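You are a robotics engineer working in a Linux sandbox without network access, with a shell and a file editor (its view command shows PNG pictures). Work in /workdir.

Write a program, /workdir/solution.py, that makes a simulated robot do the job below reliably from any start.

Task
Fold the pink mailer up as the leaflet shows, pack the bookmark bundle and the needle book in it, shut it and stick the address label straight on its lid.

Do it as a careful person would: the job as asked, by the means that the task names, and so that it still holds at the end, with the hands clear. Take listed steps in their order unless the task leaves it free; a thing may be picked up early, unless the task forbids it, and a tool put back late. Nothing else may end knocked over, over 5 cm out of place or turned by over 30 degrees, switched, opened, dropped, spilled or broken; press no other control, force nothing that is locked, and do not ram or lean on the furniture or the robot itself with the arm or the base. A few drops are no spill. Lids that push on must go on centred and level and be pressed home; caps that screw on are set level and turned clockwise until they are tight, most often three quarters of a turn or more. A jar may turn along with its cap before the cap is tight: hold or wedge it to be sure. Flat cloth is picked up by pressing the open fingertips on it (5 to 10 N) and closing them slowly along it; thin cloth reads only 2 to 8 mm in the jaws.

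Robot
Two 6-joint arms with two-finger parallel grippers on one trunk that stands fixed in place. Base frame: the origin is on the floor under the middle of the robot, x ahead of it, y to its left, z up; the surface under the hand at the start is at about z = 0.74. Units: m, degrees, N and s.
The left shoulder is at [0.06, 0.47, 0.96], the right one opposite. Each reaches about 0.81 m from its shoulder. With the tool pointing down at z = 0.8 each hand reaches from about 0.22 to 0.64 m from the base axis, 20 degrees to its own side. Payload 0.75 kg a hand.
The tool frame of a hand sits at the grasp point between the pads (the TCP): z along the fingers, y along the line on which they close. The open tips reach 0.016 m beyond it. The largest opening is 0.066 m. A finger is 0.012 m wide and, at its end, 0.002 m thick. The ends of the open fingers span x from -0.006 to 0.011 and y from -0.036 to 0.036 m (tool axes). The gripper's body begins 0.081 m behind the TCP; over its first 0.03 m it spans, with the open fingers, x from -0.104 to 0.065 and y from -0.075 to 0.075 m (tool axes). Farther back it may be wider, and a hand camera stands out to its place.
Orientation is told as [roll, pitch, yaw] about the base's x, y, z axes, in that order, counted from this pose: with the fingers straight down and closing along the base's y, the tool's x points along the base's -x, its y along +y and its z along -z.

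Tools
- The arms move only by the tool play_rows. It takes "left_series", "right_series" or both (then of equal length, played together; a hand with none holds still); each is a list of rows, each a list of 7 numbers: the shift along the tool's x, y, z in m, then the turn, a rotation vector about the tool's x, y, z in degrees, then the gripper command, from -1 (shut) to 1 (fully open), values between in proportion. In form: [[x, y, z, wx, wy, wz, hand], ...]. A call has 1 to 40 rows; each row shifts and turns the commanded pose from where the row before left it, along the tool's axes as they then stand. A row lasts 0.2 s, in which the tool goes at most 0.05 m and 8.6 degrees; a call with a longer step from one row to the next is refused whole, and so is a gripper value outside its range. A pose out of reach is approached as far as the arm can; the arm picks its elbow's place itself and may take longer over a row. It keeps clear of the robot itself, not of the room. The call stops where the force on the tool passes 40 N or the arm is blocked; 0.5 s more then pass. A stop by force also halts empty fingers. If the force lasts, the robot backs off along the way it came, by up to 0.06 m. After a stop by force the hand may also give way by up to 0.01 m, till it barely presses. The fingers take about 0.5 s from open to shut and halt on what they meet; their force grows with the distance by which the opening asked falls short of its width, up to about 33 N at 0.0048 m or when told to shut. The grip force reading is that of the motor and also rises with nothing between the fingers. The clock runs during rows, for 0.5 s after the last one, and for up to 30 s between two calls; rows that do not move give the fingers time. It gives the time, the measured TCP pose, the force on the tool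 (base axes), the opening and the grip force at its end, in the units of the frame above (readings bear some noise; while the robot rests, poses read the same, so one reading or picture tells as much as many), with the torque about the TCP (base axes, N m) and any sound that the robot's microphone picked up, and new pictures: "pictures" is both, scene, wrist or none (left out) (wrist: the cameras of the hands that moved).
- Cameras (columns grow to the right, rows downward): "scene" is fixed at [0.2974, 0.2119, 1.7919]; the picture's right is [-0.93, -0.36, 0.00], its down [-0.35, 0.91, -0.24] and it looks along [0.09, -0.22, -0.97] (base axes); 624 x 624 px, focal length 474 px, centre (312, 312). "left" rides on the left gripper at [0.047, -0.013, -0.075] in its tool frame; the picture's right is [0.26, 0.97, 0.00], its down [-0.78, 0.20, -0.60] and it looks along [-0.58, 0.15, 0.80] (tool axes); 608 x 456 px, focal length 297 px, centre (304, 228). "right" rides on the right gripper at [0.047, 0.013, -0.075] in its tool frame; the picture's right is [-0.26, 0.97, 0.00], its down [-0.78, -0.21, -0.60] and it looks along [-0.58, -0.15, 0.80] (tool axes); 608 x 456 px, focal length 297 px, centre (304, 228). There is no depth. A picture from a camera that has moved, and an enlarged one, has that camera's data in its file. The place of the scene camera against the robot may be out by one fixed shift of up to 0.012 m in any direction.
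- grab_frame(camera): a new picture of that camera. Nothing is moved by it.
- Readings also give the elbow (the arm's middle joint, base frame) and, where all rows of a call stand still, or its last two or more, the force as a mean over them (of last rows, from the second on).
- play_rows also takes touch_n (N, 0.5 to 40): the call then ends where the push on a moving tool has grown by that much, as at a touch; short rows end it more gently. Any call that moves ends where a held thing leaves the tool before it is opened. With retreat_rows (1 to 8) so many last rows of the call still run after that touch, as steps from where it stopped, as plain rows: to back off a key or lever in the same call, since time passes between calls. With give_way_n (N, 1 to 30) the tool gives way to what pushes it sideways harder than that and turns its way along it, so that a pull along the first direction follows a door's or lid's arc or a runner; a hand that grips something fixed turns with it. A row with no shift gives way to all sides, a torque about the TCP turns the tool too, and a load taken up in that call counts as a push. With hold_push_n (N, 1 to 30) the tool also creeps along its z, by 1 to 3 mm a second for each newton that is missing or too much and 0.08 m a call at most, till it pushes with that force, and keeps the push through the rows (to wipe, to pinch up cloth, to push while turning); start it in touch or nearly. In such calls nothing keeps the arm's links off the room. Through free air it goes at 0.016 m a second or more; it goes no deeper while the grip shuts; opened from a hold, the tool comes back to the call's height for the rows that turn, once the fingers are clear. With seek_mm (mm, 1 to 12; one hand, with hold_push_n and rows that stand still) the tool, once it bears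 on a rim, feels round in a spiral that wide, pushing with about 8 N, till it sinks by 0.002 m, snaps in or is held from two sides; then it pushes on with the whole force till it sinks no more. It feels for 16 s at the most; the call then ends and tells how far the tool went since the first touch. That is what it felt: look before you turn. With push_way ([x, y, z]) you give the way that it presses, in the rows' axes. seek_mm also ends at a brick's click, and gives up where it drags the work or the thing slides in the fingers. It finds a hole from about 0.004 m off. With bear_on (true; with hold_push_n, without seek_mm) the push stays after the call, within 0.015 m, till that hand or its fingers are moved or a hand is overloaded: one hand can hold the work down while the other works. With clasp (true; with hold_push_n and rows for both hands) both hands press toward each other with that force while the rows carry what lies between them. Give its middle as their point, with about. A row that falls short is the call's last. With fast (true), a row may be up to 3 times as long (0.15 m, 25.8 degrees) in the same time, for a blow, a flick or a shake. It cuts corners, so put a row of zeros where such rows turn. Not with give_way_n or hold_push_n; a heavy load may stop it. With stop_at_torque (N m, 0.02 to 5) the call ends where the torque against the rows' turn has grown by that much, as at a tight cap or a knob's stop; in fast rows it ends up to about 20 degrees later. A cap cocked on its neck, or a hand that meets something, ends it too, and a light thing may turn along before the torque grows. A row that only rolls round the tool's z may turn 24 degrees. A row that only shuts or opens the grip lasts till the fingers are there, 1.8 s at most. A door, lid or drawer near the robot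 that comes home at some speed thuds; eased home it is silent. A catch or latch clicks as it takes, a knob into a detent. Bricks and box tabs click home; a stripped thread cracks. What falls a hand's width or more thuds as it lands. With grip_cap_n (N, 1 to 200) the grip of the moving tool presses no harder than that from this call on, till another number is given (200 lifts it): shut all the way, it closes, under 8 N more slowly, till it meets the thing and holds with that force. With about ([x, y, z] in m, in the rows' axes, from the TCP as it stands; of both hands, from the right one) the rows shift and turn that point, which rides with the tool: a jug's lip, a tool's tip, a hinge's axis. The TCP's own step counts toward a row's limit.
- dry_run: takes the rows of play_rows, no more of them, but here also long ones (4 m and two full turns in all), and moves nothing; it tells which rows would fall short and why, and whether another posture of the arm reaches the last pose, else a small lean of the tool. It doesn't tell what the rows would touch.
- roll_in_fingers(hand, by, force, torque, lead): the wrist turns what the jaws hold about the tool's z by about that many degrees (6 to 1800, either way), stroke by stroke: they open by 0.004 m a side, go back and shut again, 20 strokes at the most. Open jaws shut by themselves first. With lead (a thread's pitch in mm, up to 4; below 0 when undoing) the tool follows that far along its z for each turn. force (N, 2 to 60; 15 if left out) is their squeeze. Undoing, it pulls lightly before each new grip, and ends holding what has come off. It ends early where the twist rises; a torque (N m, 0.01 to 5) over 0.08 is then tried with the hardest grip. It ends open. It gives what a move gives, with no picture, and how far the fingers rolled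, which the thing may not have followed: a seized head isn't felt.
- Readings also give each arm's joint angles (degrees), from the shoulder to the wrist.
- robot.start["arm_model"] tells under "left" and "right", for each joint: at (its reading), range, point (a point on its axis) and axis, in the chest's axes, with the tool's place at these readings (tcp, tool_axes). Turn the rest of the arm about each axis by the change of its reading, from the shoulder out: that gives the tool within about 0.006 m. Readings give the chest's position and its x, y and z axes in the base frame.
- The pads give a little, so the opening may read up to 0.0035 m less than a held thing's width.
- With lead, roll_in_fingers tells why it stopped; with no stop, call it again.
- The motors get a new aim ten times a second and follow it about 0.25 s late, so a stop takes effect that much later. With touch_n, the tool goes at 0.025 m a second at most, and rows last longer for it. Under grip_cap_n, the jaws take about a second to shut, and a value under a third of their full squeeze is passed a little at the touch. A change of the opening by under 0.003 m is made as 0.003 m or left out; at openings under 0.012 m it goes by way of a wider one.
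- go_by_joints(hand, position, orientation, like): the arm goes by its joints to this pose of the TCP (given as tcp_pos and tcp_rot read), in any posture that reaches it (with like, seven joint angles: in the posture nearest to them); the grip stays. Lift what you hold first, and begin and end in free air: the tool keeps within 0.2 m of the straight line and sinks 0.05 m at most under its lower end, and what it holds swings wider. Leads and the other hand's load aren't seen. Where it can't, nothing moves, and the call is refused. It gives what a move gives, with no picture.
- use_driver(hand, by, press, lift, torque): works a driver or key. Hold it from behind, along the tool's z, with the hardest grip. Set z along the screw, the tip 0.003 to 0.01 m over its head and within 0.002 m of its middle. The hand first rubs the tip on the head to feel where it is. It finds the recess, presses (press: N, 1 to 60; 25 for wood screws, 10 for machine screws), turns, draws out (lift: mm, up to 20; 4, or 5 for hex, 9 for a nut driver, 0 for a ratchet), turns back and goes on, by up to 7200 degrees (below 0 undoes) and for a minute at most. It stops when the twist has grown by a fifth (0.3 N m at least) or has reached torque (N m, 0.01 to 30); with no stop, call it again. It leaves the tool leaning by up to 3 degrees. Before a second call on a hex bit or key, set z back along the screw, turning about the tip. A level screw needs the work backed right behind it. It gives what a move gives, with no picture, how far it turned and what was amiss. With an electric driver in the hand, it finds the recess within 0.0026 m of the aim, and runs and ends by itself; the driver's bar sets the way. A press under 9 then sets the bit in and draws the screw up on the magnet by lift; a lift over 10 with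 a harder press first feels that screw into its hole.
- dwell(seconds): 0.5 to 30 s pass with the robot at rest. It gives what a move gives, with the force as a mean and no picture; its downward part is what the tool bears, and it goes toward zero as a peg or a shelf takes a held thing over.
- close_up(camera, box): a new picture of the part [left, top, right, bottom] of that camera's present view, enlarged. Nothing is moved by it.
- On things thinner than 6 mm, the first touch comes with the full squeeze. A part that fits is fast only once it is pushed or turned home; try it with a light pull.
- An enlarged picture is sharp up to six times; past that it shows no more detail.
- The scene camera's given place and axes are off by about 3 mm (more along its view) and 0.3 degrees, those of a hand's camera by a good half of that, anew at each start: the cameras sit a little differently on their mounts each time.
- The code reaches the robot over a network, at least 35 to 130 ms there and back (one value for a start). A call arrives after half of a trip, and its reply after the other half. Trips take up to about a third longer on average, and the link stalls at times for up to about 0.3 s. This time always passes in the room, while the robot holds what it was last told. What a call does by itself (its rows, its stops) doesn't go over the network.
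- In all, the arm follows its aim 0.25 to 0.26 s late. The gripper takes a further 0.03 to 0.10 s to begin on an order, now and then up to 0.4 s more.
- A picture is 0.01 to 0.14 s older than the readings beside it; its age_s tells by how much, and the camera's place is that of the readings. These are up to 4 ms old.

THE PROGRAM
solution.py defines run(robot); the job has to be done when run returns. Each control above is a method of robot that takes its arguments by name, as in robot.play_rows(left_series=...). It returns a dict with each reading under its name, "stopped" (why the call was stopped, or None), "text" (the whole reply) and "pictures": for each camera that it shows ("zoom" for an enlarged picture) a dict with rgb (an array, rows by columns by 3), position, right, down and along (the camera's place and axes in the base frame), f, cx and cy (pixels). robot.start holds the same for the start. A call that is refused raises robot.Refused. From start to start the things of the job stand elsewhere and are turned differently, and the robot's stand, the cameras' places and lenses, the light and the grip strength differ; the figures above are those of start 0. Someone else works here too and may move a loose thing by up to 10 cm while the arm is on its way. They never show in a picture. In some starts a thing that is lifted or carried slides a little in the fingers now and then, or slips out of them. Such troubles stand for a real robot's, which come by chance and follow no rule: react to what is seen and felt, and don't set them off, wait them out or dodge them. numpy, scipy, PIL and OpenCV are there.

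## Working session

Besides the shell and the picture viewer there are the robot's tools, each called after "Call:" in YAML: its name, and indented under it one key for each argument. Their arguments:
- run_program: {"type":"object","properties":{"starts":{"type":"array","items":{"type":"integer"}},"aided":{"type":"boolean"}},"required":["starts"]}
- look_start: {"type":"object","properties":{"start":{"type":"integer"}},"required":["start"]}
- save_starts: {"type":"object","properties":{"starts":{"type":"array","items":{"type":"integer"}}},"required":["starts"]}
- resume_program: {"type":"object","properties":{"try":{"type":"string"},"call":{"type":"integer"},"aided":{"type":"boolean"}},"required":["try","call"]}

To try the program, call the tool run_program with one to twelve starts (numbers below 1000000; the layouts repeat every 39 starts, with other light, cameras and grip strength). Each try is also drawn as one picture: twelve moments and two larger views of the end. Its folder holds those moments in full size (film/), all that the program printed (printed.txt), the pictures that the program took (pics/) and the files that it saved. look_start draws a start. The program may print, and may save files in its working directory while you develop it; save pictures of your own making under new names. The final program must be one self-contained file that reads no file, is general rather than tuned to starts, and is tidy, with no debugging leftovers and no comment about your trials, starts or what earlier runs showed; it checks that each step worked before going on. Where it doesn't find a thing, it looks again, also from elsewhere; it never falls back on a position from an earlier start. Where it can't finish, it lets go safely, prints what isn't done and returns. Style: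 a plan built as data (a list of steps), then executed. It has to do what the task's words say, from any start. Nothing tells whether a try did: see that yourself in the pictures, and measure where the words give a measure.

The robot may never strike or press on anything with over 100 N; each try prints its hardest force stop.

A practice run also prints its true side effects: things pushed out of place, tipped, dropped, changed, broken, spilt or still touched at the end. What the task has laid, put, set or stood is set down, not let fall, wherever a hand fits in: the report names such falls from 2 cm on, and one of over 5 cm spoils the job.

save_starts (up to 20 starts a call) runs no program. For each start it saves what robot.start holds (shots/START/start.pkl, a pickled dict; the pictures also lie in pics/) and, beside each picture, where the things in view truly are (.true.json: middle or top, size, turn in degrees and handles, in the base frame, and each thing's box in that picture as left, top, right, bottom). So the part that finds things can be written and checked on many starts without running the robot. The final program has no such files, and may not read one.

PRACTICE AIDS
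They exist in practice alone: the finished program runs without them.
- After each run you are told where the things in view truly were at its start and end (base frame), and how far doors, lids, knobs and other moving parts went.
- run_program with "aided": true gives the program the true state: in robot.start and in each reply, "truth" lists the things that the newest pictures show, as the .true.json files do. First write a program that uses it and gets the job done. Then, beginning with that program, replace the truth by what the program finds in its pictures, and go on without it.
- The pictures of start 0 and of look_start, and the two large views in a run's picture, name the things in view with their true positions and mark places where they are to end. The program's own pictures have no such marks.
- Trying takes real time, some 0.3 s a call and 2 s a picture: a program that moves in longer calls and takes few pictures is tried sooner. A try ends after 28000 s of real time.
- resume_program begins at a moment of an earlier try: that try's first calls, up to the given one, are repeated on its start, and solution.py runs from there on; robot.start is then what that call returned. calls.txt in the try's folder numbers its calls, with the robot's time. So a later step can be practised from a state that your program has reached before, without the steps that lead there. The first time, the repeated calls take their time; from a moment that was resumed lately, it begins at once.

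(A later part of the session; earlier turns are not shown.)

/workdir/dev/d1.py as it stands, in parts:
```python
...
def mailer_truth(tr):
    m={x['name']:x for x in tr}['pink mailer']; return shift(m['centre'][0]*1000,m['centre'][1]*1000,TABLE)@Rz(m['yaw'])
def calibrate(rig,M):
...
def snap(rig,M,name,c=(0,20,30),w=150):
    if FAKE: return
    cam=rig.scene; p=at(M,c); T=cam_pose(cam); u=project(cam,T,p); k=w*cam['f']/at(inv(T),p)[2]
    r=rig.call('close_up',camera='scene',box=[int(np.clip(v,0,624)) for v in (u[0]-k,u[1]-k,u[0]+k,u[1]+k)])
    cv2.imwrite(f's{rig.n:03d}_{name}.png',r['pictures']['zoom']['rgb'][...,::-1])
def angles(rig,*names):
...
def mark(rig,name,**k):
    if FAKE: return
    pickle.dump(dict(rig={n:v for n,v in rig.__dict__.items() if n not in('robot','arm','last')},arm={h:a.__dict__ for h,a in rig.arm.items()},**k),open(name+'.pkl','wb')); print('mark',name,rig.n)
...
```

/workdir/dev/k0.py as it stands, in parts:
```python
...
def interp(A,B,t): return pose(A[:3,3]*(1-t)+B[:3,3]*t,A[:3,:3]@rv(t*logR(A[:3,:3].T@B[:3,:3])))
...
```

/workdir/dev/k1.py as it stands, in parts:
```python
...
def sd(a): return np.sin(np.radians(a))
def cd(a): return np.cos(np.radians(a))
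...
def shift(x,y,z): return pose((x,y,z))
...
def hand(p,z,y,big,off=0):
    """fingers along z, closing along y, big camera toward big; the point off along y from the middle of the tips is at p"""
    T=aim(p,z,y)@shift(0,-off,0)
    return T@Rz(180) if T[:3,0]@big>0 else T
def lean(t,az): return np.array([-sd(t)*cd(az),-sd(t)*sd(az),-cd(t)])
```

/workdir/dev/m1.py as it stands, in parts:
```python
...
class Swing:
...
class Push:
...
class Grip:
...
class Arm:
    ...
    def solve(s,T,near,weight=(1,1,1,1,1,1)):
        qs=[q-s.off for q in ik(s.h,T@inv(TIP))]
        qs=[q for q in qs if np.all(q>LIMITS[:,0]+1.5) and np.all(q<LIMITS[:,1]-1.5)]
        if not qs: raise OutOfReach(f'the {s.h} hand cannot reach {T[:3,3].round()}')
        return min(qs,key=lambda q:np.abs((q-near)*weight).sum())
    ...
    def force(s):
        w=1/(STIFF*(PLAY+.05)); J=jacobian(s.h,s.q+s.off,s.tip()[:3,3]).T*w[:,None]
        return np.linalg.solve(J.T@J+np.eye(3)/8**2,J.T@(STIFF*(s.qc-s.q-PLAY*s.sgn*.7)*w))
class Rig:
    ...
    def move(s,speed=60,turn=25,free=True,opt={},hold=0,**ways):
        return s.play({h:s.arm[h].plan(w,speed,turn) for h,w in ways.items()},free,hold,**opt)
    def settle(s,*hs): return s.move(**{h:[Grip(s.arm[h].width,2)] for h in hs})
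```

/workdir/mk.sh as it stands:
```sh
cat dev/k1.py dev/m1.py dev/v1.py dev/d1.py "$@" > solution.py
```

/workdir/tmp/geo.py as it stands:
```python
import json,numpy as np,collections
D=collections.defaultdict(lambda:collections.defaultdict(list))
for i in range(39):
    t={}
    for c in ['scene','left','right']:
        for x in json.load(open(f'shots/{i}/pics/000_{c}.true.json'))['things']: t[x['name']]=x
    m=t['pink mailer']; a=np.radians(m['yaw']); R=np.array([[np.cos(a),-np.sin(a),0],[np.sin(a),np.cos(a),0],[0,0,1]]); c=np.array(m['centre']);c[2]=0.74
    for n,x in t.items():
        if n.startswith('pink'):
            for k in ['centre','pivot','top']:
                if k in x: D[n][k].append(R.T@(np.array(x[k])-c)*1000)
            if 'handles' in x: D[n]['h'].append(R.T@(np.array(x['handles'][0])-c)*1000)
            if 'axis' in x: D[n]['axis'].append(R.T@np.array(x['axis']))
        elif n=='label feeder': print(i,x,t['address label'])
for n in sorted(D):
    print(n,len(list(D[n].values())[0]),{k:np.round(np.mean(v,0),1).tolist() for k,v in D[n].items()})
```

Call:
run_program:
  starts: [24]
  aided: true

```text
start 24: the program ran to its end; ended at 54 s after 33 calls; force stops 0; side effects: order box is still touched; picture: runs/025_start24/film.png
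truly, at the start (base frame, m): pink mailer middle [0.38, 0.101, 0.741], turned -79.0 degrees; bookmark bundle middle [0.538, 0.422, 0.753], turned -84.0 degrees; pink mailer inside top [0.384, 0.102, 0.743], turned -79.0 degrees; needle book middle [0.433, 0.414, 0.753], turned -90.0 degrees; address label middle [0.429, -0.276, 0.815], turned -107.0 degrees; pink mailer right front ear middle [0.322, -0.022, 0.741], turned to -0.0 degrees (shut 90.0, open 0.0); pink mailer right outer wall middle [0.402, -0.017, 0.741], turned to -0.0 degrees (shut 90.0, open 0.0); pink mailer front wall middle [0.301, 0.086, 0.741], turned to 0.0 degrees (shut 90.0, open 0.0); pink mailer right wall top middle [0.409, -0.05, 0.741], turned to -0.0 degrees (shut 90.0, open 0.0); pink mailer right inner wall middle [0.414, -0.081, 0.741], turned to -0.0 degrees (shut 90.0, open 0.0); white order tray middle [0.483, 0.418, 0.746], turned -86.0 degrees; pink mailer left lid wing middle [0.519, 0.23, 0.741], turned to 0.0 degrees (shut 90.0, open 0.0); pink mailer left back ear middle [0.437, 0.224, 0.741], turned to 0.0 degrees (shut 90.0, open 0.0); pink mailer left inner wall middle [0.345, 0.283, 0.741], turned to -0.0 degrees (shut 90.0, open 0.0); pink mailer right back ear middle [0.479, 0.008, 0.741], turned to 0.0 degrees (shut 90.0, open 0.0); pink mailer left wall top middle [0.351, 0.252, 0.741], turned to -0.0 degrees (shut 90.0, open 0.0)
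truly, at the end (base frame, m): pink mailer middle [0.383, 0.102, 0.741], turned -78.0 degrees; bookmark bundle middle [0.538, 0.422, 0.753], turned -84.0 degrees; pink mailer inside top [0.387, 0.102, 0.743], turned -78.0 degrees; needle book middle [0.433, 0.414, 0.753], turned -90.0 degrees; address label middle [0.429, -0.276, 0.815], turned -107.0 degrees; pink mailer right front ear middle [0.329, -0.023, 0.742], turned to -0.0 degrees (shut 90.0, open 0.0); pink mailer back wall middle [0.462, 0.119, 0.741], turned to 0.0 degrees (shut 90.0, open 0.0); pink mailer front wall middle [0.304, 0.084, 0.742], turned to 0.7 degrees (shut 90.0, open 0.0); pink mailer right outer wall middle [0.409, -0.016, 0.742], turned to 0.0 degrees (shut 90.0, open 0.0); pink mailer left outer wall middle [0.358, 0.219, 0.742], turned to 0.3 degrees (shut 90.0, open 0.0); pink mailer right back ear middle [0.484, 0.011, 0.741], turned to 0.0 degrees (shut 90.0, open 0.0); pink mailer left back ear middle [0.438, 0.226, 0.742], turned to 0.2 degrees (shut 90.0, open 0.0); pink mailer right wall top middle [0.416, -0.048, 0.742], turned to -0.0 degrees (shut 90.0, open 0.0); pink mailer lid middle [0.54, 0.136, 0.742], turned to -0.0 degrees (shut 90.0, open 0.0); pink mailer left front ear middle [0.282, 0.192, 0.742], turned to 0.0 degrees (shut 90.0, open 0.0); pink mailer right inner wall middle [0.423, -0.08, 0.742], turned to -0.0 degrees (shut 90.0, open 0.0)
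truly, parts that move: pink mailer right front ear turns from 90 (shut) to 0 (open) degrees: -0 at the start, -0 to -0 on the way, -0 at the end; pink mailer right outer wall turns from 90 (shut) to 0 (open) degrees: -0 at the start, -0 to -0 on the way, 0 at the end; pink mailer front wall turns from 90 (shut) to 0 (open) degrees: 0 at the start, 0 to 12.7 on the way, 0.7 at the end; pink mailer right wall top turns from 90 (shut) to 0 (open) degrees: -0 at the start, -0 to -0 on the way, -0 at the end; pink mailer right inner wall turns from 90 (shut) to 0 (open) degrees: -0 at the start, -0 to -0 on the way, -0 at the end; pink mailer left lid wing turns from 90 (shut) to 0 (open) degrees: 0 at the start, 0 to 0 on the way, 0 at the end; pink mailer left back ear turns from 90 (shut) to 0 (open) degrees: 0 at the start, 0 to 0.2 on the way, 0.2 at the end; pink mailer left inner wall turns from 90 (shut) to 0 (open) degrees: -0 at the start, -0 to -0 on the way, -0 at the end
63.0 front=13 @[380 101 741]-79
front=13 @[380 101 741]-79
front=1 @[383 102 741]-78
mark under 20
20 front=1 @[383 102 741]-78 [ 1.  -0.8  2.3] [ -3.1  -1.3 -27.8] [-1.3, -0.3, -7.4] [0.28, -0.04, 0.2]
35 front=1 @[383 102 741]-78 [ 2.8 -2.7  3.7] [ -3.1  -1.3 -27.8] [-0.2, -0.3, -7.7] [0.3, -0.09, 0.21]
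50 front=1 @[383 102 741]-78 [ 2.2 -1.7  1.9] [ -3.   -1.2 -27.8] [-4.9, -13.1, 1.2] [0.29, -0.13, 0.16]
70 front=1 @[383 102 741]-78 [ 2.1 -1.8  0.2] [ -4.   -1.7 -28. ] [-7.2, -13.2, 0.2] [0.23, -0.21, 0.13]
90 front=1 @[383 102 741]-78 [ 3.6 -3.7  4.8] [ -4.   -1.7 -28. ] [-8.4, -16.3, 1.3] [0.28, -0.2, 0.06]
front=1 @[383 102 741]-78
```

```bash
cd /workdir
cat > dev/e13.py <<'E'
def run(robot):
    rig=Rig(robot); M=rig.M=calibrate(rig,mailer_truth(robot.start['truth'])); A=lambda:angles(rig,'front'); rig.folds={}
    def P(Z,t,w=66,Y=-47,X=-30): return M@hand((X,Y,Z),lean(t,90),(0,1,0),(1,0,0),w/2)
    def R(X,Y,Z,t=28,az=85,d=0): return M@hand((X,Y,Z),lean(t,-az),(cd(az),-sd(az),0),(1,0,0),20)@shift(0,0,d)
    rig.move(left=[Swing(P(100,0)),P(30,-2)],right=[Grip(40),Swing(R(300,-60,140),-1)])
    rig.move(left=[P(10,-2)],speed=40); rig.settle('left')
    rig.move(left=[P(2.6,-2),Push(0,0,-27)],speed=20,free=False); rig.held={'left':63}
    rig.move(left=[Grip(0,9)],free=False,opt=dict(grip_cap_n=14)); a=rig.arm['left']; w=a.opening; Y=-47-(66-w)/2
    a.qd=a.solve(P(2.6,-2,w,Y),a.qd); o=[]
    for t in range(8,33,4):
        rig.folds['front']=t+3
        rig.move(left=[P(2.6,t,w,Y)],speed=20,turn=15,free=False); o.append(A()[6:8]+f':{a.opening:.1f}')
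        if a.opening<w-5: break
    rig.held={}; rig.folds['front']=10
    L=lambda z:M@hand((35,20,z),lean(35,160),(1,0,0),(0,1,0))
    rig.move(left=[Grip(66),Push(0,0,0),P(60,t),Grip(0),Swing(L(50)),L(8)],free=False,opt=dict(grip_cap_n=200)); rig.settle('left')
    rig.move(left=[L(3),Push(0,0,-25)],speed=20,free=False); print(w,*o,A()); mark(rig,'pried',M=M)
    rig.move(right=[R(45,-116,30),R(45,-116,4)],speed=100); rig.settle('right')
    edge=lambda a:(-51.5-58.8*cd(a)-1.4*sd(a),1.4+58.8*sd(a)-1.4*cd(a))
    arc=lambda a:R(45,*edge(a),28-max(a-50,0)*.3,85,np.interp(a,[10,40],[8,12]))
    a0=10
    for top in (10,20,35,50,70,90):
        rig.folds['front']=top
        rig.move(right=[arc(a) for a in np.linspace(a0,top,4)],speed=40,free=False); x=A(); a0=top; F=M[:3,:3].T@rig.arm['right'].force()
        print(top,x,F.round(1),(M[:3,:3].T@rig.arm['left'].force()).round(1),rig.last['right_contact_force'],rig.last['right_ft_torque'])
    snap(rig,M,'top',(30,-50,20),120); mark(rig,'up',M=M)
    rig.move(right=[arc(a) for a in np.linspace(a0,30,4)],speed=40,free=False); print(A())
E
sh mk.sh dev/e13.py; python3 dev/fake.py 24 -q
```

```text
   line274 30 l[-57  31 102   3  47  20] r SING1[ 45   6 119 155 -33 -42] l.D405/r.fing-:4 l.wrist/r.fing+:1 l.fore/r.fing+:8 l.wrist/r.tip-:-2 l.fore/r.tip+:3
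   line287 17 r[ 74  46  81 144 -43  -7] r.rail/robot:8
   line287 2 r[ 74  46  81 144 -43  -7] r.rail/robot:8
   line293 5 r[ 73  47  79 145 -43  -9] r.rail/robot:13
   line293 4 r[ 72  46  77 147 -46 -13] r.fing-/front:0
   line293 4 r[ 71  45  75 148 -47 -15] r.fing-/front:-0
   line293 4 r[ 68  48  67 158 -53 -27] r.fing-/front:-0 l.cam/r.fing+:11
   line293 4 r[ 64  52  56 166 -62 -36] r.tip-/front:-4 r.fing-/front:-0 l.cam/r.fing+:8
   line296 10 r[ 72  46  78 147 -45 -12] r.tip-/front:-4 r.fing-/front:-0 l.cam/r.fing+:8
rows 159
```

```bash
cd /workdir && ls && ls dev && cat mk.sh && wc -l dev/*.py
```

```text
dev
last.sh
mk.sh
pics
runs
shots
solution.py
start0
tmp
d1.py
e1.py
e10.py
e11.py
e12.py
e13.py
e2.py
e3.py
e4.py
e5.py
e6.py
e7.py
e8.py
e9.py
fake.py
geo.py
k0.py
k1.py
m0.py
m1.py
mont.py
v0.py
v1.py
cat dev/k1.py dev/m1.py dev/v1.py dev/d1.py "$@" > solution.py
   47 dev/d1.py
   39 dev/e1.py
   23 dev/e10.py
   18 dev/e11.py
   15 dev/e12.py
   27 dev/e13.py
   22 dev/e2.py
   12 dev/e3.py
   30 dev/e4.py
   12 dev/e5.py
   23 dev/e6.py
   22 dev/e7.py
   33 dev/e8.py
   23 dev/e9.py
   38 dev/fake.py
   56 dev/geo.py
   45 dev/k0.py
   70 dev/k1.py
  125 dev/m0.py
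   95 dev/m1.py
   11 dev/mont.py
   40 dev/v0.py
   57 dev/v1.py
  883 total
```

```bash
cd /workdir && cat dev/k1.py dev/m1.py
```

```text
import pickle
import cv2
import numpy as np
from scipy.ndimage import map_coordinates
from scipy.optimize import least_squares
from scipy.spatial import cKDTree
from scipy.spatial.transform import Rotation
np.set_printoptions(precision=3,suppress=True,linewidth=160,legacy='1.25')
# All lengths in mm, all angles in degrees.
DOWN=np.diag([-1.,1,-1])
HANDS=('left','right')
def sd(a): return np.sin(np.radians(a))
def cd(a): return np.cos(np.radians(a))
def atan2d(y,x): return np.degrees(np.arctan2(y,x))
def wrap(a): return (a+180)%360-180
def unit(v): v=np.array(v,float); return v/np.linalg.norm(v)
def pose(p=(0,0,0),R=None):
    T=np.eye(4); T[:3,3]=p
    if R is not None: T[:3,:3]=R
    return T
def shift(x,y,z): return pose((x,y,z))
def Rx(a): c,s=cd(a),sd(a); return np.array([[1,0,0,0],[0,c,-s,0],[0,s,c,0],[0,0,0,1.]])
def Ry(a): c,s=cd(a),sd(a); return np.array([[c,0,s,0],[0,1,0,0],[-s,0,c,0],[0,0,0,1.]])
def Rz(a): c,s=cd(a),sd(a); return np.array([[c,-s,0,0],[s,c,0,0],[0,0,1,0],[0,0,0,1.]])
def rv(v): return cv2.Rodrigues(np.radians(np.array(v,float)))[0]
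def logR(R): return Rotation.from_matrix(R).as_rotvec(degrees=True)
def twist(x): return pose(x[:3],rv(x[3:6]))
def inv(T): return pose(-T[:3,:3].T@T[:3,3],T[:3,:3].T)
def at(T,p): return np.asarray(p,float)@T[:3,:3].T+T[:3,3]
def ortho(R): u,_,v=np.linalg.svd(R); return u@v
def between(A,B,t): return pose(A[:3,3]*(1-t)+B[:3,3]*t,A[:3,:3]@rv(t*logR(A[:3,:3].T@B[:3,:3])))
def apart(A,B): return np.linalg.norm(A[:3,3]-B[:3,3]),np.linalg.norm(logR(A[:3,:3].T@B[:3,:3]))
def aim(p,z,y):
    z=unit(z); y=unit(np.array(y,float)-z*np.dot(y,z)); return pose(p,np.c_[np.cross(y,z),y,z])
def read_pose(r,h): return pose(np.array(r[h+'_tcp_pos'])*1000,Rotation.from_euler('xyz',r[h+'_tcp_rot'],degrees=True).as_matrix()@DOWN)
SHOULDER={'left':np.array([60.,470,960]),'right':np.array([60.,-470,960])}
UPPER,ELBOW,FORE,HAND=300.,59.6,300.,199.8
LIMITS=np.array([[-175,175],[-104,70],[2,178],[-175,175],[-105,126],[-175,175.]])
def read_joints(r,h):
    s=-1 if h=='left' else 1
    return np.array(r[h+'_joint angles'])[[0,1,3,4,5,6]]*[s,1,1,s,1,s]
def links(h,q):
    """frames at shoulder (2), elbow, forearm, wrist, TCP"""
    A=pose(SHOULDER[h])@Rz(q[0]); B=A@Ry(q[1]); C=B@shift(ELBOW,0,UPPER)@Ry(q[2]); D=C@shift(0,0,FORE)@Rz(q[3]); E=D@Ry(q[4])
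    return A,B,C,D,E,E@Rz(q[5])@shift(0,0,HAND)
def fk(h,q): return links(h,q)[5]
def jacobian(h,q,p):
    L=links(h,q); ax=np.array([F[:3,k] for F,k in zip(L,(2,1,1,2,1,2))])
    return np.cross(ax,p-np.array([F[:3,3] for F in L])).T
def ik(h,T):
    """both wrist postures; None if too far"""
    w=T[:3,3]-HAND*T[:3,2]-SHOULDER[h]; r=np.hypot(w[0],w[1]); d=np.linalg.norm(w); u=np.hypot(UPPER,ELBOW); e=atan2d(ELBOW,UPPER)
    if d>u+FORE-.5: return []
    bend=np.degrees(np.arccos((d*d-u*u-FORE**2)/(2*u*FORE)))
    q1,q2,q3=atan2d(w[1],w[0]),atan2d(r,w[2])-atan2d(FORE*sd(bend),u+FORE*cd(bend))-e,bend+e
    R=(Rz(q1)@Ry(q2+q3))[:3,:3].T@T[:3,:3]
    a,b,c=atan2d(R[1,2],R[0,2]),atan2d(np.hypot(R[0,2],R[1,2]),R[2,2]),atan2d(R[2,1],-R[2,0])
    return [np.array([q1,q2,q3,a,b,c]),np.array([q1,q2,q3,wrap(a+180),-b,wrap(c+180)])]
def refine(h,T,q):
    for _ in range(3):
        L=links(h,q); F=L[5]; ax=np.array([A[:3,k] for A,k in zip(L,(2,1,1,2,1,2))])
        J=np.vstack([np.radians(jacobian(h,q,F[:3,3])),ax.T*3]); e=np.r_[T[:3,3]-F[:3,3],3*logR(T[:3,:3]@F[:3,:3].T)]
        q=q+np.linalg.solve(J.T@J+.05*np.eye(6),J.T@e)
    return q
FAKE=False
def hand(p,z,y,big,off=0):
    """fingers along z, closing along y, big camera toward big; the point off along y from the middle of the tips is at p"""
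    T=aim(p,z,y)@shift(0,-off,0)
    return T@Rz(180) if T[:3,0]@big>0 else T
def lean(t,az): return np.array([-sd(t)*cd(az),-sd(t)*sd(az),-cd(t)])
# ---------------------------------------------------------------- the arms
PLAY=np.array([.13,.60,.35,.12,.12,.10])
STIFF=np.radians([150,530,450,156,74,21.])*1000
TIP=shift(2.5,0,16)
class Trouble(Exception): pass
class OutOfReach(Trouble): pass
class Swing:
    def __init__(s,T,bend=0): s.T=T; s.bend=bend
class Push:
    def __init__(s,*F): s.F=np.array(F,float)
class Grip:
    def __init__(s,w,rows=3): s.w=w; s.rows=rows
class Arm:
    def __init__(s,h,r):
        s.h=h; s.off=np.zeros(6); s.mount=np.eye(4); s.sgn=np.zeros(6); s.F=np.zeros(3); s.width=66 if r[h+'_opening']>.06 else -5
        s.read(r); s.resync()
    def read(s,r): s.q=refine(s.h,read_pose(r,s.h),read_joints(r,s.h)); s.opening=r[s.h+'_opening']*1000
    def resync(s): s.qc=s.q.copy(); s.qd=s.q.copy(); s.F=np.zeros(3)
    def tip(s,q=None): return fk(s.h,(s.q if q is None else q)+s.off)@TIP
    def goal(s): return s.tip(s.qd)
    def solve(s,T,near,weight=(1,1,1,1,1,1)):
        qs=[q-s.off for q in ik(s.h,T@inv(TIP))]
        qs=[q for q in qs if np.all(q>LIMITS[:,0]+1.5) and np.all(q<LIMITS[:,1]-1.5)]
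        if not qs: raise OutOfReach(f'the {s.h} hand cannot reach {T[:3,3].round()}')
        return min(qs,key=lambda q:np.abs((q-near)*weight).sum())
    def plan(s,way,speed,turn):
        q,width,F=s.qd,s.width,s.F; out=[]
        for w in way:
            A=s.tip(q)
            if isinstance(w,Grip): width=w.w; out+=[(q,width,F)]*w.rows
            elif isinstance(w,Push): out+=[(q,width,F+(w.F-F)*t) for t in (1/3,2/3,1)]; F=w.F
            elif isinstance(w,Swing):
                end=s.solve(w.T,np.array([0,0,0,0,w.bend*90,0]),(0,0,0,1,abs(w.bend)*100,.3)); t=np.linspace(0,1,101); fine=q+np.outer(t,end-q)
                k=np.cumsum(np.minimum(np.abs(fine[:,4]),20)**2+1); roll=q[3]+(end[3]-q[3])*(k-k[0])/(k[-1]-k[0])
                fine[:,5]+=fine[:,3]-roll; fine[:,3]=roll; fine[:,5]=np.clip(fine[:,5],-173,173)
                Ts=[s.tip(x) for x in fine[::10]]; d=np.array([apart(a,b) for a,b in zip(Ts,Ts[1:])])
                cost=np.r_[0,np.cumsum(np.max([d[:,0]/35,d[:,1]/6.5,np.abs(np.diff(fine[::10],axis=0)).max(1)/9],0))]+t[::10]*1e-6
                for c in np.linspace(0,cost[-1],int(cost[-1])+2)[1:]:
                    u=np.interp(c,cost,t[::10]); out.append((np.array([np.interp(u,t,x) for x in fine.T]),width,F))
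                q=end
            else:
                d,a=apart(A,w); n=int(np.ceil(max(d/(speed*.2),a/(turn*.2),1))); t=0
                while t<1-1e-9:
                    dt=min(1/n,1-t)
                    while True:
                        nxt=s.solve(between(A,w,t+dt),q)
                        if np.abs(nxt-q).max()<9: break
                        dt/=2
                        if dt<.02/n: raise OutOfReach(f'the {s.h} wrist cannot follow to {w[:3,3].round()}')
                    t+=dt; q=nxt; out.append((q,width,F))
        return out
    def rows(s,steps):
        """commands that lead the soft, sticky joints to the wanted angles and push"""
        out=[]; s.expect=s.q.copy()
        for qd,width,F in steps:
            load=jacobian(s.h,qd+s.off,s.tip(qd)[:3,3]).T@F/STIFF
            d=np.where(np.abs(qd-s.qd)>.03,qd-s.qd,load) if F.any() else qd-s.expect
            moves=np.abs(d)>(.005 if F.any() else .03)
            s.sgn=np.where(moves,np.sign(d),s.sgn); s.expect=np.where(moves,qd,s.expect)
            qc=qd+PLAY*s.sgn+load; A,B=fk(s.h,s.qc),fk(s.h,qc); D=inv(A)@B
            k=min(1,48/(apart(A,B)[0]+1e-9),8.3/(apart(A,B)[1]+1e-9))
            if k<1: qc=s.qc+(qc-s.qc)*k*.97; D=inv(A)@fk(s.h,qc)
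            out.append([*map(float,D[:3,3]/1000),*map(float,logR(D[:3,:3])),float(np.clip(width/33-1,-1,1))])
            s.qc,s.qd,s.F,s.width=qc,qd,F,width
        return out
    def force(s):
        w=1/(STIFF*(PLAY+.05)); J=jacobian(s.h,s.q+s.off,s.tip()[:3,3]).T*w[:,None]
        return np.linalg.solve(J.T@J+np.eye(3)/8**2,J.T@(STIFF*(s.qc-s.q-PLAY*s.sgn*.7)*w))
class Rig:
    def __init__(s,robot):
        s.robot=robot; s.arm={h:Arm(h,robot.start) for h in HANDS}; s.last=robot.start; s.n=0; s.scene=robot.start['pictures']['scene']
    def call(s,name,**k):
        r=getattr(s.robot,name)(**k); s.n+=1
        if 'time_s' in r and 'left_tcp_pos' in r:
            s.last=r
            for a in s.arm.values(): a.read(r)
        if 'truth' in r: s.truth=r['truth']
        return r
    def play(s,steps,free=True,hold=0,**opt):
        n=max(map(len,steps.values()))+hold; steps={h:p+p[-1:]*(n-len(p)) for h,p in steps.items()}
        if FAKE: s.robot.watch(s,steps)
        for k in range(0,n,40):
            r=s.call('play_rows',**{h+'_series':s.arm[h].rows(p[k:k+40]) for h,p in steps.items()},**opt)
            if 'short' in r['text']: print(s.n,[l[:150] for l in r['text'].split('\n') if 'short' in l])
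            if r['stopped']:
                print('STOP',s.n,r['stopped'])
                for h in steps: s.arm[h].resync()
                return r
        for h in steps:
            a=s.arm[h]
            if (free is True or h in (free or ())) and not a.F.any(): a.qc=refine(h,fk(h,a.qc)@between(np.eye(4),inv(fk(h,a.expect))@fk(h,a.q),.7),a.qc)
        return r
    def move(s,speed=60,turn=25,free=True,opt={},hold=0,**ways):
        return s.play({h:s.arm[h].plan(w,speed,turn) for h,w in ways.items()},free,hold,**opt)
    def settle(s,*hs): return s.move(**{h:[Grip(s.arm[h].width,2)] for h in hs})
```

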